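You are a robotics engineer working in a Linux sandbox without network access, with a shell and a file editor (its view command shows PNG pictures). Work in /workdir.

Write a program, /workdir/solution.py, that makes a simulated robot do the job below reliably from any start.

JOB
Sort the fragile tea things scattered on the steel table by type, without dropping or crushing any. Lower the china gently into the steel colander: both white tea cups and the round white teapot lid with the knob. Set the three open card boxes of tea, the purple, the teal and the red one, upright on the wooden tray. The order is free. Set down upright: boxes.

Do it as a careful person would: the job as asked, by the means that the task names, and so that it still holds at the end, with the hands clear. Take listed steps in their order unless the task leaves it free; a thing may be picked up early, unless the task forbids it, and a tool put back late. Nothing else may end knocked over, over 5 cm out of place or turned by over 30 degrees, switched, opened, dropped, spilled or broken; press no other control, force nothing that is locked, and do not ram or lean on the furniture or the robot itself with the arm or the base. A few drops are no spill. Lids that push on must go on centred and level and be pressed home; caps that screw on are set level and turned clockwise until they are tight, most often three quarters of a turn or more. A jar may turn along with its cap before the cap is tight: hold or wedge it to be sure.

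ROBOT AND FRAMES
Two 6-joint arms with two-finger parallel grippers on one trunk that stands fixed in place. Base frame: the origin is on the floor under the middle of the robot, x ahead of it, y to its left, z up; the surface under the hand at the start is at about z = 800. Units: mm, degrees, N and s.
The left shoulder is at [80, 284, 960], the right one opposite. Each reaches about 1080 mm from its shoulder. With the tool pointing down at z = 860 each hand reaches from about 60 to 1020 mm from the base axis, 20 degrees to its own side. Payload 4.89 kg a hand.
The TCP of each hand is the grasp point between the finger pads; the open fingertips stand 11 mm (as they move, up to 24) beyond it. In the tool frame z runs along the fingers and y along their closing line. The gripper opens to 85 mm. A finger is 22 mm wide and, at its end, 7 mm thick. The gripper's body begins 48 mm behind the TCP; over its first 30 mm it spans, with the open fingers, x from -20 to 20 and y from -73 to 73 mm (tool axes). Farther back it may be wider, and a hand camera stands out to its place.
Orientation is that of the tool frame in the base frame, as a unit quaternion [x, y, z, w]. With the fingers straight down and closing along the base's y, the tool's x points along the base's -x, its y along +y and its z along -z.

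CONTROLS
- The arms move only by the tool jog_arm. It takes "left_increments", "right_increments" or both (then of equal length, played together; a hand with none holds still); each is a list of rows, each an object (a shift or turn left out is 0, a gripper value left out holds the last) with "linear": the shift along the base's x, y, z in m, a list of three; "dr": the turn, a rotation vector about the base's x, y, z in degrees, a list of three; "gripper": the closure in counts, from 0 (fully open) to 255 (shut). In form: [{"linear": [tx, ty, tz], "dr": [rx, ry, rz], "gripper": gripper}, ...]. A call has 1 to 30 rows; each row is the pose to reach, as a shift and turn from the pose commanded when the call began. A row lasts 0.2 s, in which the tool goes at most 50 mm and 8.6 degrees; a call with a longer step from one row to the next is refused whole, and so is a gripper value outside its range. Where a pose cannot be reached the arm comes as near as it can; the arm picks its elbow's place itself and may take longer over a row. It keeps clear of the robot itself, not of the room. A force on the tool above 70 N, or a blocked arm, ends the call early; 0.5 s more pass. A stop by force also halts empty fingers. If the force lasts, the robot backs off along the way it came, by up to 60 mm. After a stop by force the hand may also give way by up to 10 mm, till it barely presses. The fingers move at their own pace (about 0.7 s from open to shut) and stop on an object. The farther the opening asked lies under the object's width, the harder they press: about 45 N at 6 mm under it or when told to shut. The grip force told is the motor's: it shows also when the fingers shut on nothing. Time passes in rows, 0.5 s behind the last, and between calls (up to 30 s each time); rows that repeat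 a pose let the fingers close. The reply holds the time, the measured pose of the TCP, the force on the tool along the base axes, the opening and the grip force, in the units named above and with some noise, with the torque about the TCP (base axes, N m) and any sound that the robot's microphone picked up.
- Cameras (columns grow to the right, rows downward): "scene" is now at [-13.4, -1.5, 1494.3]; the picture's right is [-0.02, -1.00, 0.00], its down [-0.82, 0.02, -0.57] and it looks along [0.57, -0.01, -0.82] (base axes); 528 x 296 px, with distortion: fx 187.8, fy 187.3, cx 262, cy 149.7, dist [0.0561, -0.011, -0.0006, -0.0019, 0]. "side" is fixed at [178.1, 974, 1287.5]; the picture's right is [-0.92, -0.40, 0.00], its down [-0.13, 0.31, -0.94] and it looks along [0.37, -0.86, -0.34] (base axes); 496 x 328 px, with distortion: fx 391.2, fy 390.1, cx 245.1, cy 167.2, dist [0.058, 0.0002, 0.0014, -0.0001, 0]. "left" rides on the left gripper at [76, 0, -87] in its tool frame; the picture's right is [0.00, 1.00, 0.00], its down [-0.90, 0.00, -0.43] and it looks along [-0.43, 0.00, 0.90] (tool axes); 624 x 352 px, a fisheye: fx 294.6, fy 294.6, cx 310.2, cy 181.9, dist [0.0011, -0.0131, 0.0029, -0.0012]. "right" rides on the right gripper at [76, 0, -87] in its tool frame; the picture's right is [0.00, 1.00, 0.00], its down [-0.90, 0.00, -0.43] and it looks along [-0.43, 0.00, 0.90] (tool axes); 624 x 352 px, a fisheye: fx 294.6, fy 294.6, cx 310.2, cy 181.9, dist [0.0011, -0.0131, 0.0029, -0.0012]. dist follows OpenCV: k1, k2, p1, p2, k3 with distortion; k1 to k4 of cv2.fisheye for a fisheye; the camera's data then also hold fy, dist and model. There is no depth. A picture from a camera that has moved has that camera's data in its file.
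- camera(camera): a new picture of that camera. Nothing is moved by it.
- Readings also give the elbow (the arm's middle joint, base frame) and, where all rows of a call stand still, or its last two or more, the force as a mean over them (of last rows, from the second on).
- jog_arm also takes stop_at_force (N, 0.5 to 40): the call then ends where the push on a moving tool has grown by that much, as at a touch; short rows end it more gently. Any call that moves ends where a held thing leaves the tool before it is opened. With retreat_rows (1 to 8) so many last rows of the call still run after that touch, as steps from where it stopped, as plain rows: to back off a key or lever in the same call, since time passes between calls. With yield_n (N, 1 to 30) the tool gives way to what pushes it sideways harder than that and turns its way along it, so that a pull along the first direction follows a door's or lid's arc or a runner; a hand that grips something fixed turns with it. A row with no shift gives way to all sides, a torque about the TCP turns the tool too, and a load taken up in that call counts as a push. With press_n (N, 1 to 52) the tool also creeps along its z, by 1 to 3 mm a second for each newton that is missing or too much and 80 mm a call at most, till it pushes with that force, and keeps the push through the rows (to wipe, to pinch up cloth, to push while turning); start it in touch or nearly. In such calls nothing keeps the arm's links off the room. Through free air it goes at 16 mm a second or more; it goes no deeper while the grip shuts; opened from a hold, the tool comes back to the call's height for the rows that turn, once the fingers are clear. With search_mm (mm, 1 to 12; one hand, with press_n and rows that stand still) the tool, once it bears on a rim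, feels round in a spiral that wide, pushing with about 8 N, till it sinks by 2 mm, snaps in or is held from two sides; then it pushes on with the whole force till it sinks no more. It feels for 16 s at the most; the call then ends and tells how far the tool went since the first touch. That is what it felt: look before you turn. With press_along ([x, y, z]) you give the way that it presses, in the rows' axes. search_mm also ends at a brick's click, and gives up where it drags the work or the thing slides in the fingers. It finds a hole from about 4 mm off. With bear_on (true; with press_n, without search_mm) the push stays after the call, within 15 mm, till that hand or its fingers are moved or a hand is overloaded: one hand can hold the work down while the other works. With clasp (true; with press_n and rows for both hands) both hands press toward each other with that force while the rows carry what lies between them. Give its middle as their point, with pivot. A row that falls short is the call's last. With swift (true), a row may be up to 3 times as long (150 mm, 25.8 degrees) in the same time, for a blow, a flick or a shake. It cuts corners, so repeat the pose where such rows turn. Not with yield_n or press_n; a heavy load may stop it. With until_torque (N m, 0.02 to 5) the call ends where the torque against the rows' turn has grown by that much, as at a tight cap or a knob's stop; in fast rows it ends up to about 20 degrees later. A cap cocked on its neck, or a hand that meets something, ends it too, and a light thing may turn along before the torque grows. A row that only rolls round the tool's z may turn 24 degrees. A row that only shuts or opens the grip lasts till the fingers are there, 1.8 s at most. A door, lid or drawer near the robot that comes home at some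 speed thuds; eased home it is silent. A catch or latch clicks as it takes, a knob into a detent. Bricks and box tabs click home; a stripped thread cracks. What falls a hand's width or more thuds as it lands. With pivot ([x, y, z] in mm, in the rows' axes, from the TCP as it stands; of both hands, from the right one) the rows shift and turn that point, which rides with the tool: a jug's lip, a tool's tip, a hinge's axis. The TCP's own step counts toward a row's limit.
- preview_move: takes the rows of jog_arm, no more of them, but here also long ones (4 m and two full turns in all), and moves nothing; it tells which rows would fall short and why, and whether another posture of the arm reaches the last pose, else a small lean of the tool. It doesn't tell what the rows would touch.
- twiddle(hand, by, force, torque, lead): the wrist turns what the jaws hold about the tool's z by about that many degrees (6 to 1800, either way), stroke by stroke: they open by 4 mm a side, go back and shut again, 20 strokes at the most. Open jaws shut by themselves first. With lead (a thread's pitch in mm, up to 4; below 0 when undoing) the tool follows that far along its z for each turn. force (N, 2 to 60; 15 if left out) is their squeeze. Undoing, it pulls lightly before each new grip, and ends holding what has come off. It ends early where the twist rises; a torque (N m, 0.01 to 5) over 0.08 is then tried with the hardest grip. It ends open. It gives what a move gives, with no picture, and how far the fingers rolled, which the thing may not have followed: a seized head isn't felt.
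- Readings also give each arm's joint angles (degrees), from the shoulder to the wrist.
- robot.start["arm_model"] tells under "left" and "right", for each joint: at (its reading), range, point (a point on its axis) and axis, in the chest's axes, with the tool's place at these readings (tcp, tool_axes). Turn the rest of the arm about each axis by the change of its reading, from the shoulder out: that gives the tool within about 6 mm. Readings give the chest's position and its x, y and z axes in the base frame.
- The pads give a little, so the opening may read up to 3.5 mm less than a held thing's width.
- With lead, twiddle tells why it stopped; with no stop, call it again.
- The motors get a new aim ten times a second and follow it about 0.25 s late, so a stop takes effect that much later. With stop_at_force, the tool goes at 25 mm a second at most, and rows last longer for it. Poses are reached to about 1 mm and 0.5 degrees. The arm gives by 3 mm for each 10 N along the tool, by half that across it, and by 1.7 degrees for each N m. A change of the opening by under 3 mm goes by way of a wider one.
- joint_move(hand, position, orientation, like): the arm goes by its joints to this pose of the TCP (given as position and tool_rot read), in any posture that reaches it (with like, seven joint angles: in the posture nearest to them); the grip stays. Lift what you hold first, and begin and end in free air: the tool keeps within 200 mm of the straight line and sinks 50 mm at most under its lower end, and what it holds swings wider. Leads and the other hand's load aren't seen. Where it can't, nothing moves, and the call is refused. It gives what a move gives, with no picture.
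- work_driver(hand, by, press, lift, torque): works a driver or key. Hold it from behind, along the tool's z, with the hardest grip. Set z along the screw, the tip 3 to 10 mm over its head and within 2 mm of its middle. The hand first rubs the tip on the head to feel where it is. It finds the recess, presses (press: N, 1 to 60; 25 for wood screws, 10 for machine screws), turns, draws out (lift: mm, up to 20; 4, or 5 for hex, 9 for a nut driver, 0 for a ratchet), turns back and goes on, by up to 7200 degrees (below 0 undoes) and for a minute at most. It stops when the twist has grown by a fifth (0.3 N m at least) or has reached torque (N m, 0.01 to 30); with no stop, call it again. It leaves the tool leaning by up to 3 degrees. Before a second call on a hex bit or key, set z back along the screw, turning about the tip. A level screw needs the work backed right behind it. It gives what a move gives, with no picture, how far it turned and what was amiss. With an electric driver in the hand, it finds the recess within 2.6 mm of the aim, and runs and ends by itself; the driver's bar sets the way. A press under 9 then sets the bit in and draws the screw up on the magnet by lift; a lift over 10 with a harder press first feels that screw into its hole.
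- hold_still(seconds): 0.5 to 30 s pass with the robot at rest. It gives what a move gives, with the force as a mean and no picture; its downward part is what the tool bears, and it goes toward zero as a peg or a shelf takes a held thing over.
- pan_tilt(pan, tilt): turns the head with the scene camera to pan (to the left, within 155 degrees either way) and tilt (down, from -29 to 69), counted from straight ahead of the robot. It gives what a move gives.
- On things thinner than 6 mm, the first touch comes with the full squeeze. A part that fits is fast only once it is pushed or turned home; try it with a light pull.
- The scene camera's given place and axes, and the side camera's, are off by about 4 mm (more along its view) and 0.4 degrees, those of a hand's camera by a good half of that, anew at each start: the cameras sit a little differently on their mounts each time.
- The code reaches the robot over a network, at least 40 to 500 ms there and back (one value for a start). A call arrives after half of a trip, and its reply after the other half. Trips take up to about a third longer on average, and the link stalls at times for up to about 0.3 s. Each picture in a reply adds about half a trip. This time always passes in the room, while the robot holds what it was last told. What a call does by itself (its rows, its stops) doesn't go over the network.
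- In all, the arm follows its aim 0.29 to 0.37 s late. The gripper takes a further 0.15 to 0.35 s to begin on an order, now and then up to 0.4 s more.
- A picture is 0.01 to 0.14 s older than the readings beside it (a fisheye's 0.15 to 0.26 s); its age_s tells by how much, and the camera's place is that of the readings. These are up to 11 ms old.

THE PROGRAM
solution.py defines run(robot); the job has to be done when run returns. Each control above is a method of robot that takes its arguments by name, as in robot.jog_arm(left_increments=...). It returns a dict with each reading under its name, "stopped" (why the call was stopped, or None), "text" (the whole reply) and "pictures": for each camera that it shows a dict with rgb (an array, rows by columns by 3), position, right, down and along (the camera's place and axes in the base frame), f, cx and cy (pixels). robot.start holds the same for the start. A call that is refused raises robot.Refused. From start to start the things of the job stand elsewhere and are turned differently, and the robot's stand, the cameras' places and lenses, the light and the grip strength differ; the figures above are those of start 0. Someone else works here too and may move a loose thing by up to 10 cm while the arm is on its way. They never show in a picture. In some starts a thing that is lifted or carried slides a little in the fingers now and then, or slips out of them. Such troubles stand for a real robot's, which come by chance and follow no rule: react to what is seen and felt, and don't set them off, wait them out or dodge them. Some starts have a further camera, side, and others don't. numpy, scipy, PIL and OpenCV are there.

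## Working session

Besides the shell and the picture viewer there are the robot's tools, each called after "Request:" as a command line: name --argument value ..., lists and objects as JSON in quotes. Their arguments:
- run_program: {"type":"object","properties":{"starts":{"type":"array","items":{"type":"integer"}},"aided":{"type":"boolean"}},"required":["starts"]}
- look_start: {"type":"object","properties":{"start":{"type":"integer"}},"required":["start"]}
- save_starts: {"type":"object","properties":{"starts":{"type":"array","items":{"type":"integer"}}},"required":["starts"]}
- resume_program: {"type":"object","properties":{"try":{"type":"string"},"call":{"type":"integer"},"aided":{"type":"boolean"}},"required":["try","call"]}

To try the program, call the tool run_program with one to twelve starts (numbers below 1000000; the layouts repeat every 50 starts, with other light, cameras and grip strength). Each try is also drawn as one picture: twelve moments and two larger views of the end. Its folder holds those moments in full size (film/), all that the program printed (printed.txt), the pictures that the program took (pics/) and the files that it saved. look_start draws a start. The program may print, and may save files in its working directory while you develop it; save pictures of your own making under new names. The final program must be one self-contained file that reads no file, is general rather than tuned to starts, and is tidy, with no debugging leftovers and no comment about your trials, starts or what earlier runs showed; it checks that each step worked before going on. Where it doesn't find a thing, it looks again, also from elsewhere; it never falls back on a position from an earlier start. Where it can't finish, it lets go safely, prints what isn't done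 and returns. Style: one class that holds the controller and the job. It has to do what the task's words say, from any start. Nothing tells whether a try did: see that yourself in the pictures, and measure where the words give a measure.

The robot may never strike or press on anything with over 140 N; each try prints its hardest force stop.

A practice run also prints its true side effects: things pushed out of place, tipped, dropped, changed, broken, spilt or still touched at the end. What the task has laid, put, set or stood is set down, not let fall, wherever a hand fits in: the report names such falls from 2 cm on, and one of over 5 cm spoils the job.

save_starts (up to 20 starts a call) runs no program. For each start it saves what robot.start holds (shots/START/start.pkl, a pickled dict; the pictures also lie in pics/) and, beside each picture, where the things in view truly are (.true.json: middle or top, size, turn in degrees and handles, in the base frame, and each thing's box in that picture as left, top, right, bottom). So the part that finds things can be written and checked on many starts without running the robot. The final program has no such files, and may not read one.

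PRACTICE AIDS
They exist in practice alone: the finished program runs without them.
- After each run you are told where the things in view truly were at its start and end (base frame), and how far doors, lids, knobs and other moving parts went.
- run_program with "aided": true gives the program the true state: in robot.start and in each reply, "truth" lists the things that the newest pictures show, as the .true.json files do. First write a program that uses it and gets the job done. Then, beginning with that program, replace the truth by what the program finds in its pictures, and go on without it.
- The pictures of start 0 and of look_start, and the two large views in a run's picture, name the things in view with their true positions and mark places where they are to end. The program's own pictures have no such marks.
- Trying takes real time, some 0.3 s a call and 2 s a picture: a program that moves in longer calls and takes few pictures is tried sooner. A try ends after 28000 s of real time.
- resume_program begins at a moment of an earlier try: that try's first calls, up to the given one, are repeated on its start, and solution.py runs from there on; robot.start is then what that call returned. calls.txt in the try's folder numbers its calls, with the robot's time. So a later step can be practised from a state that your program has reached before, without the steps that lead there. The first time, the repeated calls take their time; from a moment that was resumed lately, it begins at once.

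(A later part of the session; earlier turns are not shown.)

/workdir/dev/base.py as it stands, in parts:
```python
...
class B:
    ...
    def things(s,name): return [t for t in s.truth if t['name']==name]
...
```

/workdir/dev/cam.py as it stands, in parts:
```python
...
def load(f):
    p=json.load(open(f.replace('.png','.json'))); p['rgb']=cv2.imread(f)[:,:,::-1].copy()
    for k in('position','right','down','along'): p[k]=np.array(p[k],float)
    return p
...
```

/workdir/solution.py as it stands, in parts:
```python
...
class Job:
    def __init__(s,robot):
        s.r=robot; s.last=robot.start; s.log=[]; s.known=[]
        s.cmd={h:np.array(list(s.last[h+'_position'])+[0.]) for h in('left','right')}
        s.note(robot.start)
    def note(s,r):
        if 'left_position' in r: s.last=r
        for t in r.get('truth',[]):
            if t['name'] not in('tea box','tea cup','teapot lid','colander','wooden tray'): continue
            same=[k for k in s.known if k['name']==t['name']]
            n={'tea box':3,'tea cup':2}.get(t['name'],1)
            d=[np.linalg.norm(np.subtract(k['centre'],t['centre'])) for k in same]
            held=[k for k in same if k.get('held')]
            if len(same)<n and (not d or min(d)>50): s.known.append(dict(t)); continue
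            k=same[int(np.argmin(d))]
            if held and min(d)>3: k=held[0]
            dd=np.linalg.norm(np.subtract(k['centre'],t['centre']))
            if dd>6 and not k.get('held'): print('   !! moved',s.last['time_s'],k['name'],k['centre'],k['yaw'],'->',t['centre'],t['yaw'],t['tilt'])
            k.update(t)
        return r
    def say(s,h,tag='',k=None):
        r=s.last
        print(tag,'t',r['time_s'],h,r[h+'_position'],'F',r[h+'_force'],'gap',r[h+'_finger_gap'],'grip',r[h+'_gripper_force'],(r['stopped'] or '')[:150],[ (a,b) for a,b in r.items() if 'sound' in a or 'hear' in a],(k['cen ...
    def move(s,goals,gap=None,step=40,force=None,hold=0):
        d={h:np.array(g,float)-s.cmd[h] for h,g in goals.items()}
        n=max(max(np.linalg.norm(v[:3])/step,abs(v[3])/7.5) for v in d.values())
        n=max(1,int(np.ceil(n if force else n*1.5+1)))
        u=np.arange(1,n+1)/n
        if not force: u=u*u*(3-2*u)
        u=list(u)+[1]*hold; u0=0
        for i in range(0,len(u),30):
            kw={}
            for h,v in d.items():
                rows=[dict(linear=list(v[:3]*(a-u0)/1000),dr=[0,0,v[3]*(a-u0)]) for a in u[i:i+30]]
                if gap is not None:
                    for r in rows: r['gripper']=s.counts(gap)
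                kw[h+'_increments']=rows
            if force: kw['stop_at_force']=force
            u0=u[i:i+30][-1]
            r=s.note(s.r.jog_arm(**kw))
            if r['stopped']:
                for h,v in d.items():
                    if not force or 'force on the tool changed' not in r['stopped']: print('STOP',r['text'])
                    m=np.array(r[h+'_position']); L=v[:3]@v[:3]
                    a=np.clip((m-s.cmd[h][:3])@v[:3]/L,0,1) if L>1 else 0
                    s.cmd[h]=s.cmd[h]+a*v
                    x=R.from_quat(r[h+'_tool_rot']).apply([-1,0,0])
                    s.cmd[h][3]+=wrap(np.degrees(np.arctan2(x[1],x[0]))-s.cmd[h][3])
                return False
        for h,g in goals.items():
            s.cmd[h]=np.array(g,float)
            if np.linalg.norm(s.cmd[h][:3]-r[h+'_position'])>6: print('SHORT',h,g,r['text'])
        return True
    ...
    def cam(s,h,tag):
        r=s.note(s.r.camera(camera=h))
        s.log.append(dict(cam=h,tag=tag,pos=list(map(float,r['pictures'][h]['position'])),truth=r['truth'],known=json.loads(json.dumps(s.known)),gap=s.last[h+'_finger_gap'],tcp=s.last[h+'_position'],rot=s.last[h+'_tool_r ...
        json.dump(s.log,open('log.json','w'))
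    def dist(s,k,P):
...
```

View /workdir/view/a.png

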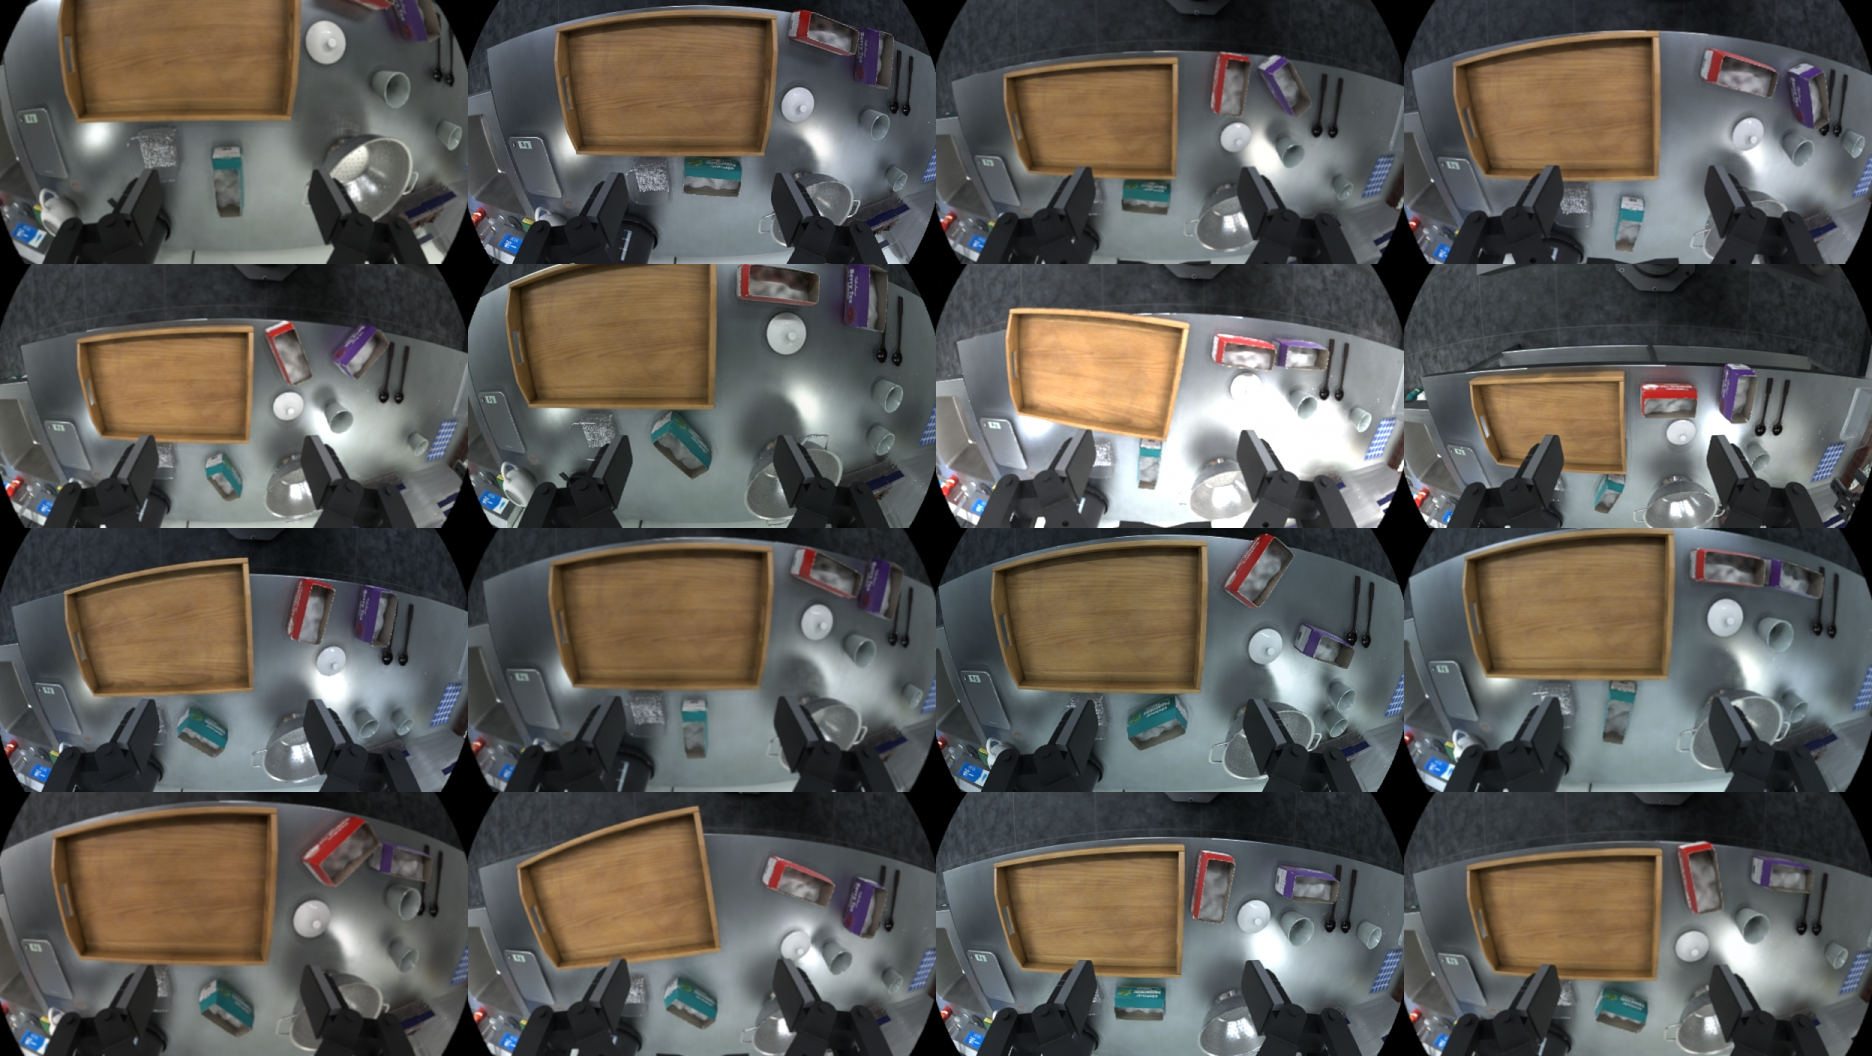

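```bash
cd /workdir; cat > dev/core.py <<'E'
"""Sorts the tea things: the china goes into the colander, the tea boxes onto the tray.

A hand's pose is (x, y, z, yaw, lean) in mm and degrees. At yaw 0 the fingers close along y and
the camera is on the robot's side; a positive lean swings the fingertips toward the camera's side.
"""
from types import SimpleNamespace

import cv2
import numpy as np
from scipy.signal import fftconvolve
from scipy.spatial.transform import Rotation

TABLE = 800.0
TRAY_FLOOR = TABLE + 9
BOWL_FLOOR = TABLE + 22
BOWL_RIM = TABLE + 125
CLEAR = TABLE + 200  # a hand at this height passes over everything in the work area

# Half length, half width and height of each kind of thing.
SIZE = {
    "box": (70, 33, 78),
    "cup": (37.5, 37.5, 69),
    "lid": (43, 43, 40),
    "tray": (230, 155, 62),
    "colander": (150, 118, 125),
}
# Hand, opening on approach, width where it is gripped and how far under that width to close.
GRIP = {
    "box": ("right", 84, 65.3, 3.7),
    "cup": ("left", 85, 74.2, 4.0),
    "lid": ("left", 42, 19.2, 4.0),
}
BOX_COLOURS = ("purple", "teal", "red")
PARK = {"left": (470, 540, 1130, 0, 0), "right": (470, -480, 1130, 0, 0)}
# Pairs of poses (left, right) from which the hand cameras cover the table.
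SURVEY = (
    ((500, 440, 1180, 0, 12), (480, 0, 1180, 0, 12)),
    ((780, 520, 1150, 0, 0), (760, -170, 1150, 0, 0)),
    ((760, 200, 1150, 0, 0), (700, -340, 1180, 0, 0)),
    ((520, 190, 1180, 0, 12), (520, -330, 1200, 0, 12)),
)
SURVEY_SHIFTS = ((0, 0, 0), (-50, 70, 20), (30, -60, -30))


class TeaSorter:
    def __init__(self, robot):
        self.robot = robot
        self.state = robot.start
        self.arm = {hand: self.arm_geometry(hand) for hand in PARK}
        self.pose = {hand: np.zeros(5) for hand in PARK}
        self.aim = {}
        for hand in PARK:
            self.adopt_measured_pose(hand)
        self.things = []
        self.held = None
        self.in_bowl = []
        self.failed_grasps = []
        self.surveys = 0

    # ------------------------------------------------------------------ geometry

    @staticmethod
    def wrap(angle, period=360):
        return (angle + period / 2) % period - period / 2

    @staticmethod
    def heading(angle):
        return np.array([np.cos(np.radians(angle)), np.sin(np.radians(angle))])

    @staticmethod
    def tool_axes(pose):
        """The tool's x, y and z axes in the base frame, as columns."""
        (cy, cl), (sy, sl) = np.cos(np.radians(pose[3:5])), np.sin(np.radians(pose[3:5]))
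        return np.array([[-cy * cl, -sy, -cy * sl], [-sy * cl, cy, -sy * sl], [sl, 0, -cl]])

    @staticmethod
    def fingertip(gap):
        """How far the fingertips stand beyond the TCP at this opening."""
        return float(np.interp(gap, (0, 20, 42, 65, 75, 85), (24, 23.5, 22, 18, 15.5, 11)))

    @staticmethod
    def at_height(pose, z):
        return np.array([pose[0], pose[1], z, pose[3], pose[4]])

    def arm_geometry(self, hand):
        model = self.robot.start["arm_model"][hand]
        point = np.array(model["point"]) + self.state["chest position"]
        tcp = np.array(model["tcp"]) + self.state["chest position"]
        side = np.array(model["axis"][1])

        def across(a, b, axis):
            return np.linalg.norm(np.cross(a - b, axis))

        return SimpleNamespace(
            shoulder=np.array([point[0][0], point[0][1], point[1][2]]),
            length=across(point[3], point[1], side) + across(point[4], point[3], side),
            offset=(point[5] - point[0]) @ side,
            wrist=across(point[6], point[5], side),
            tool=across(tcp, point[5], np.array(model["axis"][5])),
            roll_limit=model["range"][6][1],
        )

    def arm_slack(self, hand, pose):
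        """What is left of the arm's length (mm) and of the last joint's range (degrees)."""
        arm, axes = self.arm[hand], self.tool_axes(pose)
        centre = pose[:3] - arm.tool * axes[:, 2] - arm.shoulder
        radius = max(np.hypot(*centre[:2]), abs(arm.offset) + 1)
        plane = np.degrees(np.arctan2(centre[1], centre[0]) - np.arcsin(arm.offset / radius))
        side = np.append(self.heading(plane + 90), 0)
        link = np.cross(axes[:, 2], side)
        link /= np.linalg.norm(link)
        stretch = np.linalg.norm(centre - arm.wrist * link - arm.offset * side)
        roll = np.degrees(np.arctan2(-link @ axes[:, 1], -link @ axes[:, 0]))
        roll = pose[3] - plane + self.wrap(roll - pose[3] + plane)
        return arm.length - 10 - stretch, arm.roll_limit - 7 - abs(roll)

    def reaches(self, hand, *poses):
        return all(min(self.arm_slack(hand, pose)) >= 0 for pose in poses)

    def within_reach(self, hand, pose):
        """The pose, drawn toward the shoulder as far as the arm's length demands."""
        pose = np.array(pose, float)
        inward = self.arm[hand].shoulder[:2] - pose[:2]
        inward /= np.linalg.norm(inward)
        for _ in range(4):
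            pose[:2] -= inward * min(self.arm_slack(hand, pose)[0] + 2, 0)
        return pose

    def gripper_points(self, pose, gap):
        """Points on the outside of the fingers, their linkage and the camera."""
        half, tip = gap / 2, self.fingertip(gap)
        finger = ((11, half, tip), (11, half + 8, tip), (11, half + 15, tip - 8), (11, half + 15, tip - 38),
                  (14, half + 35, tip - 46), (20, 75, -72), (20, 75, -90))
        points = [(sx * x, sy * y, z) for x, y, z in finger for sx in (-1, 0, 1) for sy in (-1, 1)]
        points += [(x, y, z) for x, z in ((92, -79), (103, -100), (65, -92), (-56, -78)) for y in (-18, 18)]
        return pose[:3] + np.array(points) @ self.tool_axes(pose).T

    def outside(self, thing, points):
        """Distance of points from a thing's outline, seen from above; negative within it."""
        offset = np.atleast_2d(points)[:, :2] - thing.xy
        along, across = abs(offset @ self.heading(thing.yaw)), abs(offset @ self.heading(thing.yaw + 90))
        length, width, _ = SIZE[thing.kind]
        if thing.kind in ("box", "tray"):
            return np.maximum(along - length, across - width)
        round_part = np.hypot(along, across) - width
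        if thing.kind == "colander":
            return np.minimum(round_part, np.maximum(along - length, across - 38))
        return round_part

    def clearance(self, points, things):
        gaps = [np.maximum(self.outside(t, points), points[:, 2] - t.base - SIZE[t.kind][2]).min() for t in things]
        return min(gaps, default=np.inf)

    def bowl_clearance(self, points):
        """Least distance of points inside or above the colander from its wall and rim."""
        radius = np.linalg.norm(points[:, :2] - self.one("colander").xy, axis=1)
        wall = np.interp(points[:, 2] - TABLE, (22, 47, 75, 105), (56, 81, 99, 108))
        return np.maximum(wall - radius, points[:, 2] - BOWL_RIM).min()

    # ------------------------------------------------------------------ motion

    def adopt_measured_pose(self, hand):
        position = np.array(self.state[hand + "_position"], float)
        turn = Rotation.from_quat(self.state[hand + "_tool_rot"])
        axes, old_yaw = turn.as_matrix(), self.pose[hand][3]
        yaw = old_yaw + self.wrap(np.degrees(np.arctan2(-axes[0, 1], axes[1, 1])) - old_yaw)
        self.pose[hand] = np.array([*position, yaw, np.degrees(np.arctan2(axes[2, 0], -axes[2, 2]))])
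        self.aim[hand] = position, turn

    def note_pose(self, hand, pose):
        self.pose[hand] = np.array(pose, float)
        self.aim[hand] = self.pose[hand][:3].copy(), Rotation.from_matrix(self.tool_axes(pose))

    def error(self, hand):
        return self.state[hand + "_position"] - self.pose[hand][:3]

    @staticmethod
    def counts(gap):
        return int(np.clip(round(3 * (85.2 - gap)), 0, 255))

    def jog(self, **arguments):
        self.state = self.robot.jog_arm(**arguments)

    def play(self, paths, gap=None, force=None):
        """Runs the hands along their lists of poses. Tells whether they got to the end."""
        for first in range(0, len(next(iter(paths.values()))), 30):
            arguments = {} if force is None else {"stop_at_force": force}
            parts = {hand: np.array(path[first:first + 30]) for hand, path in paths.items()}
            for hand, part in parts.items():
                position, turn = self.aim[hand]
                rows = [{"linear": ((pose[:3] - position) / 1000).tolist(),
                         "dr": (Rotation.from_matrix(self.tool_axes(pose)) * turn.inv()).as_rotvec(degrees=True).tolist()}
                        for pose in part]
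                if gap is not None:
                    rows[0]["gripper"] = self.counts(gap)
                arguments[hand + "_increments"] = rows
            self.jog(**arguments)
            arrived = not self.state["stopped"]
            for hand, part in parts.items():
                if self.state["stopped"]:
                    corners = np.vstack([self.pose[hand], part])
                    line = np.linspace(corners[:-1], corners[1:], 20).reshape(-1, 5)
                    part = line[[np.linalg.norm(line[:, :3] - self.state[hand + "_position"], axis=1).argmin()]]
                self.note_pose(hand, part[-1])
                if np.linalg.norm(self.error(hand)) > 9:
                    self.adopt_measured_pose(hand)
                    arrived = False
            if not arrived:
                return False
        return True

    def glide(self, goals, gap=None, step=38):
        """Smooth move of one or both hands through free air."""
        ways = {hand: np.array(goal, float) - self.pose[hand] for hand, goal in goals.items()}
        rows = max(max(np.linalg.norm(way[:3]) / step, np.hypot(*way[3:]) / 7.5) for way in ways.values())
        share = np.linspace(0, 1, int(1.5 * rows) + 3)[1:]
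        share = np.append(share * share * (3 - 2 * share), 1)
        paths = {hand: [self.within_reach(hand, self.pose[hand] + s * way) for s in share] for hand, way in ways.items()}
        if not self.play(paths, gap):
            raise RuntimeError(self.state["stopped"] or "the arm fell short")

    def creep(self, hand, goal, force, slow_for=0):
        """Straight move that ends at a touch, slower over its last slow_for mm. True if nothing was touched."""
        way = np.array(goal, float) - self.pose[hand]
        length = max(np.linalg.norm(way[:3]), 1)
        quick = max(length - slow_for, 0)
        marks = np.concatenate([np.arange(0, quick, 5.0), np.arange(quick, length, 2.0), [length]])[1:]
        return self.play({hand: [self.pose[hand] + way * mark / length for mark in marks]}, force=force)

    def trim(self, hand):
        """Takes what the arm is off its aim out of the next move."""
        self.aim[hand] = np.array(self.state[hand + "_position"], float), self.aim[hand][1]

    def set_gap(self, hand, gap):
        self.jog(**{hand + "_increments": [{"gripper": self.counts(gap)}]})

    def rise(self, hand, z=CLEAR, step=38):
        if self.pose[hand][2] < z - 3:
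            self.glide({hand: self.at_height(self.pose[hand], z)}, step=step)

    def travel(self, hand, goal, gap=None):
        self.rise(hand)
        self.glide({hand: goal}, gap)

    def park(self, hand):
        if np.linalg.norm(self.pose[hand][:3] - PARK[hand][:3]) > 30:
            self.travel(hand, PARK[hand])

#VISION

    # ------------------------------------------------------------------ planning

    def all_of(self, kind):
        return [thing for thing in self.things if thing.kind == kind]

    def one(self, kind):
        found = self.all_of(kind)
        if not found:
            raise RuntimeError(f"the {kind} was not found")
        return found[0]

    def grasp_pose(self, thing, yaw, lean, shift=0):
        """Pose of the hand round a box's middle, a cup's rim or the lid's knob."""
        if thing.kind == "lid":
            height, in_tool = 33.5, (-0.1 * lean, 0, self.fingertip(19) - 9 + 0.06 * abs(lean))
        elif thing.kind == "cup":
            height, in_tool = 69, (0, 0, -12)
        else:
            height, in_tool = 60, (0, 0, 0)
        pose = np.array([*(thing.xy + shift * self.heading(yaw)), thing.base + height, yaw, lean])
        pose[:3] -= self.tool_axes(pose) @ in_tool
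        return pose

    def grasps(self, thing, leans):
        """The reachable grasps of a thing, each with a rating of how free and simple it is."""
        hand, wide = GRIP[thing.kind][:2]
        others = [other for other in self.things if other is not thing]
        if thing.kind == "box":
            turns = self.wrap(thing.yaw, 180) + np.array([-180, 0, 180])
            choices = [(yaw, shift, gap) for yaw in turns for shift in (0, -12, 12, -24, 24) for gap in (wide, wide - 6)]
        else:
            choices = [(yaw, 0, wide) for yaw in range(-210, 181, 10)]
        for lean in leans:
            for yaw, shift, gap in choices:
                pose = self.grasp_pose(thing, yaw, lean, shift)
                if not self.reaches(hand, pose, self.at_height(pose, pose[2] + 70)):
                    continue
                room = self.clearance(self.gripper_points(pose, gap), others)
                rating = min(room, 10) + 0.1 * min(room, 30) - 0.2 * abs(shift) - 0.6 * (wide - gap) - 0.12 * abs(lean)
                rating -= 0.008 * abs(yaw - self.pose[hand][3])
                rating -= 6 * sum(np.linalg.norm((pose - failed) / (15, 15, 30, 25, 12)) < 1 and gap == failed_gap
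                                  for failed, failed_gap in self.failed_grasps)
                yield SimpleNamespace(pose=pose, gap=gap, shift=shift, room=room, rating=rating)

    def bowl_spot(self, kind):
        """Where the next piece is to stand in the colander: the lid to one side, the cups along the other."""
        bowl = self.one("colander")
        outward = bowl.xy - self.arm["left"].shoulder[:2]
        outward /= np.linalg.norm(outward)
        sideways = np.array([-outward[1], outward[0]])
        if kind == "lid":
            return bowl.xy - 21 * sideways
        return bowl.xy + 23 * sideways + (-40 if "cup" in self.in_bowl else 40) * outward

    def bowl_poses(self, kind, lean):
        """The reachable ways of standing a piece, held at this lean, on its spot in the colander."""
        piece = SimpleNamespace(kind=kind, xy=self.bowl_spot(kind), base=BOWL_FLOOR)
        for yaw in range(-210, 181, 10):
            pose = self.grasp_pose(piece, yaw, lean)
            if self.reaches("left", pose, self.at_height(pose, CLEAR - 10)):
                room = self.bowl_clearance(self.gripper_points(pose + (0, 0, 6, 0, 0), GRIP[kind][1]))
                if kind == "cup":
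                    pads = pose[:2] + np.outer((-48, 48), self.heading(yaw + 90))
                    other = 2 * (self.one("colander").xy + 0) - piece.xy
                    if "cup" in self.in_bowl:
                        room = min(room, np.linalg.norm(pads - self.first_cup, axis=1).min() - 50)
                yield SimpleNamespace(pose=pose, room=room, rating=min(room, 10) + 0.1 * min(room, 30))

    def plan(self, thing):
        """The best grasp; for china, one whose lean also lets the arm reach into the colander."""
        if thing.kind == "box":
            options = list(self.grasps(thing, (0, 12, -12, 22, -22, 32, -32)))
        else:
            options = []
            for lean in (0, 10, 18, 25, 32, 40):
                places = list(self.bowl_poses(thing.kind, lean))
                for grasp in self.grasps(thing, (lean,)) if places else ():
                    grasp.rating += max(p.rating - 0.008 * abs(p.pose[3] - grasp.pose[3]) for p in places)
                    options.append(grasp)
        if not options:
            raise RuntimeError(f"the {thing.name} is out of reach")
        return max(options, key=lambda grasp: grasp.rating)

    def tray_pose(self, grasp):
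        """Pose that stands the held box across the tray, on the free place farthest to the right."""
        tray = self.one("tray")
        boxes = [box for box in self.all_of("box") if box is not self.held]
        across = self.wrap(tray.yaw + 90, 180)
        options = []
        for along in np.arange(-130, 131, 10):
            xy = tray.xy + along * self.heading(across + 90)
            for yaw in across + np.array([-180, 0, 180]):
                spot = SimpleNamespace(kind="box", xy=xy, base=TRAY_FLOOR)
                pose = self.grasp_pose(spot, yaw, grasp.pose[4], grasp.shift)
                outline = [(*(xy + a * self.heading(yaw) + b * self.heading(yaw + 90)), TRAY_FLOOR)
                           for a in np.linspace(-70, 70, 7) for b in (-58, 0, 58)]
                if self.reaches("right", pose, self.at_height(pose, CLEAR)):
                    room = self.clearance(np.array(outline), boxes)
                    options.append((min(room, 28) - 0.02 * along - 0.002 * abs(yaw - self.pose["right"][3]), room, pose))
        _, room, pose = max(options, key=lambda option: option[0], default=(0, -1, None))
        if room < 0:
            raise RuntimeError("there is no free place on the tray")
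        return pose

    def bowl_pose(self, grasp):
        options = list(self.bowl_poses(self.held.kind, grasp.pose[4]))
        if not options:
            raise RuntimeError("the colander is out of reach")
        return max(options, key=lambda p: p.rating - 0.008 * abs(p.pose[3] - self.pose["left"][3])).pose

    # ------------------------------------------------------------------ handling

    def holds(self, thing):
        hand, _, width, _ = GRIP[thing.kind]
        return self.state[hand + "_gripper_force"] > 4 and abs(self.state[hand + "_finger_gap"] - width) < 4

    def check_hold(self):
        if not self.holds(self.held):
            raise RuntimeError(f"the {self.held.name} is not in the fingers")

    def approach(self, thing):
        """Brings the open hand just above the thing, following it if it has been moved."""
        hand = GRIP[thing.kind][0]
        for _ in range(4):
            grasp = self.plan(thing)
            self.travel(hand, self.at_height(grasp.pose, CLEAR + 10), gap=85)
            if self.refind(thing, hand, 130) > 25:
                continue
            grasp = self.plan(thing)
            above = self.at_height(grasp.pose, thing.base + SIZE[thing.kind][2] + 45)
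            if abs(above[3] - self.pose[hand][3]) > 15 or abs(above[4] - self.pose[hand][4]) > 5:
                self.glide({hand: self.at_height(above, CLEAR + 10)})
            self.glide({hand: above}, gap=grasp.gap, step=25)
            if self.refind(thing, hand, 40) > 10:
                continue
            yaw = above[3] + (self.wrap(thing.yaw - above[3], 180) if thing.kind == "box" else 0)
            if abs(yaw - above[3]) < 8:
                grasp.pose = self.grasp_pose(thing, yaw, above[4], grasp.shift)
                return grasp
        raise RuntimeError(f"the {thing.name} does not stay in one place")

    def pick(self, thing):
        hand, _, width, squeeze = GRIP[thing.kind]
        grasp = self.approach(thing)
        self.trim(hand)
        start = self.at_height(grasp.pose, self.pose[hand][2] - 5)
        path = np.linspace(start, grasp.pose, int((start[2] - grasp.pose[2]) / 4) + 2)
        if not self.play({hand: path}, force=3):
            self.failed_grasps.append((grasp.pose, grasp.gap))
            raise RuntimeError(f"the fingers met something on the way down to the {thing.name}")
        self.set_gap(hand, width - squeeze)
        if self.state[hand + "_gripper_force"] < 12:
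            self.set_gap(hand, min(self.state[hand + "_finger_gap"], width) - squeeze - 0.5)
        if not self.holds(thing):
            self.failed_grasps.append((grasp.pose, grasp.gap))
            raise RuntimeError(f"the fingers did not close on the {thing.name}")
        self.held = thing
        return grasp

    def carry_height(self, hand, grasp, goal):
        """Height of the hand at which the held thing clears all that lies along its way."""
        way = np.linspace(self.pose[hand][:2], goal[:2], 30)
        tops = [other.base + SIZE[other.kind][2] for other in self.things
                if other is not self.held and self.outside(other, way).min() < SIZE[self.held.kind][0] + 35]
        return max(tops, default=TABLE + 70) + 22 + grasp.pose[2] - self.held.base

    def place(self, grasp):
        thing = self.held
        hand = GRIP[thing.kind][0]
        home, find_pose = ("tray", self.tray_pose) if thing.kind == "box" else ("colander", self.bowl_pose)
        goal = find_pose(grasp)
        for _ in range(3):
            self.rise(hand, self.carry_height(hand, grasp, goal), step=22)
            self.check_hold()
            self.glide({hand: self.at_height(goal, self.pose[hand][2])}, step=30)
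            self.check_hold()
            moved = self.refind(self.one(home), hand, 130)
            goal = find_pose(grasp)
            if moved < 20:
                break
        if np.linalg.norm(goal[:2] - self.pose[hand][:2]) > 4 or abs(goal[3] - self.pose[hand][3]) > 2:
            self.glide({hand: self.at_height(goal, self.pose[hand][2])}, step=25)
        self.trim(hand)
        self.note_start = self.pose[hand].copy()
        self.pose[hand][[0, 1, 3, 4]] = goal[[0, 1, 3, 4]]
        leeway = 22 if thing.kind == "cup" else 10
        self.creep(hand, self.at_height(goal, goal[2] - 6), 1.5, slow_for=leeway + 14)
        self.check_hold()
        self.set_height = self.pose[hand][2] - goal[2]
        if self.pose[hand][2] > goal[2] + leeway:
            raise RuntimeError(f"the {thing.name} met something above the floor of the {home}")
        self.release(hand)
        if thing.kind == "box":
            thing.xy, thing.yaw, thing.base = goal[:2] - grasp.shift * self.heading(goal[3]), goal[3], TRAY_FLOOR
            self.refind(thing, hand, 40)
        else:
            if thing.kind == "cup":
                self.first_cup = self.bowl_spot("cup")
            self.things.remove(thing)
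            self.in_bowl.append(thing.kind)
            self.look(hand)

    def release(self, hand):
        """Opens the fingers and draws them up and clear."""
        self.set_gap(hand, GRIP[self.held.kind][1])
        self.held = None
        self.glide({hand: self.at_height(self.pose[hand], self.pose[hand][2] + 45)}, step=10)
        self.rise(hand, CLEAR + 20)

    def recover(self):
        """After a mishap: sets down what is still held where it came from and frees both hands."""
        if self.held is not None and self.holds(self.held):
            thing, hand = self.held, GRIP[self.held.kind][0]
            pose = self.grasp.pose
            self.rise(hand, step=22)
            self.glide({hand: self.at_height(pose, CLEAR)}, step=30)
            self.creep(hand, self.at_height(pose, pose[2] - 6), 1.5, slow_for=20)
            self.release(hand)
        self.held = None
        for hand in PARK:
            if self.pose[hand][2] < CLEAR - 3:
                self.set_gap(hand, 85)
                self.rise(hand, step=20)

    # ------------------------------------------------------------------ the job

    def on_tray(self, box):
        return bool(self.all_of("tray")) and self.outside(self.one("tray"), box.xy)[0] < -30

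    def waiting(self):
        """The things still on the table, in the order in which they are taken."""
        boxes = [box for box in self.all_of("box") if not self.on_tray(box)]
        return boxes or self.all_of("lid") or self.all_of("cup")

    def sort_all(self):
        while self.waiting():
            thing = max(self.waiting(), key=lambda candidate: min(self.plan(candidate).room, 10))
            self.park("left" if thing.kind == "box" else "right")
            self.grasp = self.pick(thing)
            self.place(self.grasp)

    def run(self):
        for _ in range(6):
            try:
                self.survey()
                if not self.waiting():
                    break
                self.sort_all()
            except RuntimeError as trouble:
                print("Trouble:", trouble)
                self.recover()


def run(robot):
    TeaSorter(robot).run()
E
cat > dev/vision_truth.py <<'E'
    def look(self, hand):
        reply = self.robot.camera(camera=hand)
        return reply["pictures"][hand]

    def truth_things(self):
        names={'tea box':'box','tea cup':'cup','teapot lid':'lid','colander':'colander','wooden tray':'tray'}
        return [SimpleNamespace(kind=names[t['name']],name=names[t['name']],xy=np.array(t['centre'][:2]),yaw=t['yaw'],base=t['foot_top_z'][0],tilt=t['tilt']) for t in self.robot.truth if t['name'] in names]

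    def survey(self):
        for hand in PARK:
            self.rise(hand)
        shift = np.array([*SURVEY_SHIFTS[self.surveys % len(SURVEY_SHIFTS)], 0, 0])
        self.surveys += 1
        seen=[]
        for left, right in SURVEY:
            self.glide({"left": left + shift, "right": right + shift}, gap=85)
            for h in PARK:
                self.look(h)
                for t in self.truth_things():
                    seen=[s for s in seen if not(s.kind==t.kind and (t.kind in('lid','tray','colander') or np.linalg.norm(s.xy-t.xy)<50))]+[t]
        bowl=[t for t in seen if t.kind=='colander'][0]
        self.things=[t for t in seen if not(t.kind in('cup','lid') and np.linalg.norm(t.xy-bowl.xy)<100)]
        for t in seen:
            if t.tilt>5 or t.kind in('cup','lid'): print('  survey',t.kind,t.xy,t.xy-bowl.xy,t.base,t.tilt)

    def refind(self, thing, hand, radius):
        self.look(hand)
        c=[t for t in self.truth_things() if t.kind==thing.kind and np.linalg.norm(t.xy-thing.xy)<radius]
        if not c: raise RuntimeError('lost '+thing.name)
        t=min(c,key=lambda t:np.linalg.norm(t.xy-thing.xy))
        d=np.linalg.norm(t.xy-thing.xy)
        thing.xy,thing.yaw=t.xy,t.yaw
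        return d
E
cat > dev/spy.py <<'E'


# ---------------------------------------------------------------- practice only
import json, sys
class Spy:
    def __init__(s,robot):
        s.r=robot; s.start=robot.start; s.Refused=robot.Refused; s.truth=robot.start.get('truth',[]); s.log=[]; s.job=None; s.last=robot.start; s.seen={}
    def note(s,r):
        if 'left_position' in r: s.last=r
        if r.get('truth'): s.truth=r['truth']
        return r
    def who(s):
        f=sys._getframe(2); n=[]
        while f and len(n)<5:
            if f.f_code.co_name not in('jog','play','look','<listcomp>','<genexpr>','run','sort_all','<module>'): n.append(f.f_code.co_name)
            f=f.f_back
        return '<'.join(x for x in n if not x.startswith('_'))
    def jog_arm(s,**k):
        r=s.note(s.r.jog_arm(**k)); s.n=getattr(s,'n',0)+1
        for h in('left','right'):
            if h+'_increments' in k:
                ex={a:b for a,b in r.items() if not(a.startswith(('left','right','stopped','chest','head')) or a in('text','truth','pictures','time_s'))}
                near=[(t['name'],t['centre'],t['yaw'],t['tilt']) for t in r.get('truth',[]) if t['name'] in('tea box','tea cup','teapot lid') and np.linalg.norm(np.subtract(t['centre'],r[h+'_position']))<75]
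                print(f"  #{s.n} {r['time_s']} {s.who()} {h[0]} {r[h+'_position']} F{r[h+'_force']} gap {r[h+'_finger_gap']} g {r[h+'_gripper_force']} q {r[h+'_joint angles'][3]},{r[h+'_joint angles'][6]}",(r['stopped'] or '').replace("the force on the tool changed by as much as was asked; the commanded pose now lies on the row's line, as far along as the tool got",'touch'),ex or '',near or '')
        return r
    def camera(s,camera):
        r=s.note(s.r.camera(camera=camera)); j=s.job; h=camera; s.n=getattr(s,'n',0)+1
        s.log.append(dict(cam=h,tag=s.who(),pos=list(map(float,r['pictures'][h]['position'])),truth=r.get('truth',[]),gap=s.last.get(h+'_finger_gap'),tcp=s.last.get(h+'_position'),rot=s.last.get(h+'_tool_rot'),held=j.held.kind if j.held else None,t=s.last['time_s'],
            pose=list(j.pose[h]) if h in j.pose else None))
        json.dump(s.log,open('log.json','w'))
        return r
    def __getattr__(s,n):
        f=getattr(s.r,n)
        def g(**k):
            s.n=getattr(s,'n',0)+1
            return s.note(f(**k))
        return g
def run(robot):
    spy=Spy(robot); job=TeaSorter(spy); spy.job=job
    def trace(name):
        f=getattr(job,name)
        def g(*a,**k):
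            try: r=f(*a,**k)
            finally:
                if name=='place': print('PLACED set height',round(getattr(job,'set_height',-99),1))
            if name=='approach': print('GRASP',a[0].name,r.pose.round(1),'gap',r.gap,'shift',r.shift,'room',round(r.room,1))
            if name=='refind': print('REFIND' if r<8 else 'REFIND MOVED',a[0].name,a[0].xy.round(1),round(a[0].yaw,1),'by',round(r,1),'score',round(getattr(a[0],'score',0),2))
            if name=='survey': print('SURVEY',[(t.name,*t.xy.round().tolist(),round(t.yaw),round(getattr(t,'score',0),2)) for t in job.things],job.in_bowl)
            return r
        setattr(job,name,g)
    for n in('place','approach','refind','survey'): trace(n)
    job.run()
E
cat > dev/build.py <<'E'
import sys
core=open('/workdir/dev/core.py').read()
if '#VISION' in core: core=core.replace('#VISION\n',open('/workdir/dev/'+sys.argv[1]).read())
if 'spy' in sys.argv: core+=open('/workdir/dev/spy.py').read()
open('/workdir/solution.py','w').write(core)
E
python3 dev/build.py vision_truth.py spy
cat > dev/plantest.py <<'E'
import pickle, json, glob, sys, time, numpy as np, runpy
from types import SimpleNamespace as NS
M=runpy.run_path('/workdir/solution.py')
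names={'tea box':'box','tea cup':'cup','teapot lid':'lid','colander':'colander','wooden tray':'tray'}
for s in range(20):
    d=pickle.load(open(f'shots/{s}/start.pkl','rb'))
    th={}
    for f in glob.glob(f'shots/{s}/pics/*.true.json'):
        for t in json.load(open(f))['things']: th[(t['name'],tuple(t['centre']))]=t
    J=M['TeaSorter'](NS(start=d))
    if s==0:
        print(J.arm)
        for h in('left','right'): print(J.arm_slack(h,J.pose[h]),d[h+'_joint angles'])
    J.things=[NS(kind=names[t['name']],name=names[t['name']],xy=np.array(t['centre'][:2]),yaw=t['yaw'],base=800) for t in th.values() if t['name'] in names]
    o=[]; t0=time.time()
    while J.waiting():
        t=max(J.waiting(),key=lambda c:min(J.plan(c).room,10)); g=J.plan(t); J.held=t; h='right' if t.kind=='box' else 'left'
        J.pose[h]=g.pose
        if t.kind=='box':
            p=J.tray_pose(g); t.xy=p[:2]; t.yaw=p[3]; t.base=809; o.append(f'B y{g.pose[3]:.0f} l{g.pose[4]:.0f} s{g.shift} g{g.gap} r{g.room:.0f}')
        else:
            p=J.bowl_pose(g); r=[q.room for q in J.bowl_poses(t.kind,p[4]) if q.pose[3]==p[3]][0]
            J.first_cup=J.bowl_spot('cup'); J.in_bowl.append(t.kind); J.things=[x for x in J.things if x is not t]; o.append(f'{t.kind} y{g.pose[3]:.0f} l{g.pose[4]:.0f} r{g.room:.0f}>y{p[3]:.0f} r{r:.0f}')
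        J.pose[h]=p; J.held=None
    print(s,' | '.join(o),round(time.time()-t0,1))
E
sed -i 's/            self.things.remove(thing)/            self.things = [other for other in self.things if other is not thing]/' dev/core.py; python3 dev/build.py vision_truth.py spy; python3 dev/plantest.py
```

```text
{'left': namespace(shoulder=array([ 60.1, 419.9, 960. ]), length=np.float64(816.9432716203089), offset=np.float64(-134.05713999999998), wrist=np.float64(141.40878489192102), tool=np.float64(241.99482371112074), roll_limit=175.0), 'right': namespace(shoulder=array([  60.1, -420.1,  960. ]), length=np.float64(816.981107132369), offset=np.float64(133.98796000000007), wrist=np.float64(141.43277264774622), tool=np.float64(241.9698323252404), roll_limit=175.0)}
(np.float64(252.61340077064244), np.float64(159.5367104877792)) [-8.5, -5.7, 0.0, 90.0, 84.3, 90.0, -8.5]
(np.float64(228.58117943794514), np.float64(144.32142155146573)) [23.7, 1.2, 0.0, 84.6, 85.8, 90.0, 23.7]
0 B y-82 l0 s0 g84 r29 | B y13 l0 s0 g84 r21 | B y75 l0 s0 g84 r41 | lid y0 l0 r41>y0 r23 | cup y-140 l18 r201>y-170 r11 | cup y-170 l10 r92>y-50 r9 4.2
1 B y18 l0 s0 g84 r52 | B y83 l0 s0 g84 r36 | B y16 l0 s0 g84 r33 | lid y0 l0 r33>y0 r23 | cup y-130 l10 r185>y-170 r12 | cup y-160 l0 r78>y-50 r9 4.0
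2 B y-6 l0 s0 g84 r69 | B y0 l-12 s0 g84 r13 | B y32 l0 s0 g84 r33 | lid y0 l10 r52>y70 r26 | cup y-160 l10 r72>y-180 r11 | cup y-170 l0 r116>y-60 r8 3.4
3 B y89 l0 s0 g84 r23 | B y70 l0 s0 g84 r88 | B y90 l0 s0 g84 r19 | lid y0 l0 r51>y0 r23 | cup y0 l0 r50>y10 r8 | cup y-50 l10 r77>y-50 r11 4.5
4 B y30 l0 s0 g84 r17 | B y3 l0 s0 g84 r61 | B y81 l0 s0 g84 r39 | lid y-60 l0 r30>y-60 r23 | cup y-150 l18 r120>y-170 r11 | cup y-170 l18 r36>y-60 r11 4.3
5 B y4 l0 s0 g84 r17 | B y82 l0 s0 g84 r56 | B y84 l0 s0 g84 r4 | lid y-50 l0 r34>y-50 r23 | cup y-150 l10 r168>y-170 r9 | cup y-170 l10 r91>y-50 r10 4.1
6 B y40 l0 s0 g84 r45 | B y85 l0 s0 g84 r14 | B y-5 l0 s0 g84 r42 | lid y0 l0 r47>y0 r23 | cup y-150 l10 r218>y-180 r10 | cup y-170 l10 r60>y-60 r10 4.1
7 B y27 l0 s0 g84 r62 | B y-10 l0 s0 g84 r73 | B y81 l0 s0 g84 r55 | lid y0 l0 r50>y0 r23 | cup y-130 l10 r172>y-170 r12 | cup y-170 l0 r45>y-50 r9 4.0
8 B y-39 l0 s0 g84 r90 | B y27 l0 s0 g84 r42 | B y26 l0 s0 g84 r30 | lid y0 l0 r33>y0 r23 | cup y-130 l10 r318>y-180 r10 | cup y-170 l10 r34>y-60 r10 3.8
9 B y1 l0 s0 g84 r63 | B y39 l0 s0 g84 r36 | B y-90 l12 s0 g84 r11 | lid y0 l0 r71>y0 r23 | cup y0 l0 r67>y10 r8 | cup y-50 l10 r137>y-50 r11 4.3
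10 B y-89 l0 s0 g84 r31 | B y-95 l0 s0 g84 r13 | B y-7 l0 s0 g84 r10 | lid y0 l10 r62>y80 r26 | cup y-140 l18 r195>y-170 r11 | cup y-170 l0 r148>y-60 r7 3.7
11 B y1 l0 s0 g84 r37 | B y-25 l12 s0 g84 r10 | B y-90 l0 s0 g84 r27 | lid y0 l10 r56>y80 r26 | cup y-160 l18 r70>y-170 r11 | cup y-160 l0 r75>y-60 r7 3.6
12 B y-1 l0 s0 g84 r65 | B y50 l0 s0 g84 r68 | B y-10 l0 s0 g84 r54 | lid y0 l0 r63>y0 r23 | cup y-150 l10 r70>y-170 r10 | cup y-40 l10 r17>y-50 r10 4.0
13 B y-10 l0 s0 g84 r24 | B y2 l0 s0 g84 r77 | B y77 l0 s0 g84 r17 | lid y0 l0 r40>y0 r23 | cup y0 l0 r230>y10 r10 | cup y-50 l0 r61>y-50 r10 3.9
14 B y77 l0 s0 g84 r68 | B y-60 l0 s0 g84 r29 | B y-32 l0 s0 g84 r33 | lid y0 l0 r37>y0 r23 | cup y-160 l10 r49>y-170 r10 | cup y-160 l10 r32>y-50 r10 3.8
15 B y87 l0 s0 g84 r26 | B y-12 l0 s0 g84 r55 | B y-90 l0 s0 g84 r17 | lid y30 l0 r33>y30 r23 | cup y60 l10 r26>y-180 r10 | cup y-180 l10 r43>y-60 r10 4.1
16 B y-90 l0 s24 g84 r13 | B y-137 l0 s0 g84 r39 | B y-44 l0 s0 g84 r63 | lid y0 l0 r41>y0 r23 | cup y-160 l10 r44>y-170 r10 | cup y-170 l10 r114>y-50 r10 4.3
17 B y-3 l0 s0 g84 r67 | B y51 l0 s0 g84 r64 | B y75 l0 s0 g84 r61 | lid y130 l10 r28>y130 r19 | cup y-50 l18 r203>y-170 r12 | cup y-70 l0 r39>y-50 r7 3.6
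18 B y-90 l0 s0 g84 r14 | B y-90 l0 s0 g84 r33 | B y-7 l0 s0 g84 r0 | lid y50 l0 r36>y50 r23 | cup y-140 l10 r209>y-170 r10 | cup y-170 l10 r67>y-50 r11 3.9
19 B y-89 l0 s0 g84 r38 | B y66 l0 s0 g84 r38 | B y14 l0 s0 g84 r24 | lid y0 l0 r32>y0 r23 | cup y-140 l10 r223>y-170 r10 | cup y-170 l10 r68>y-50 r10 4.5
```

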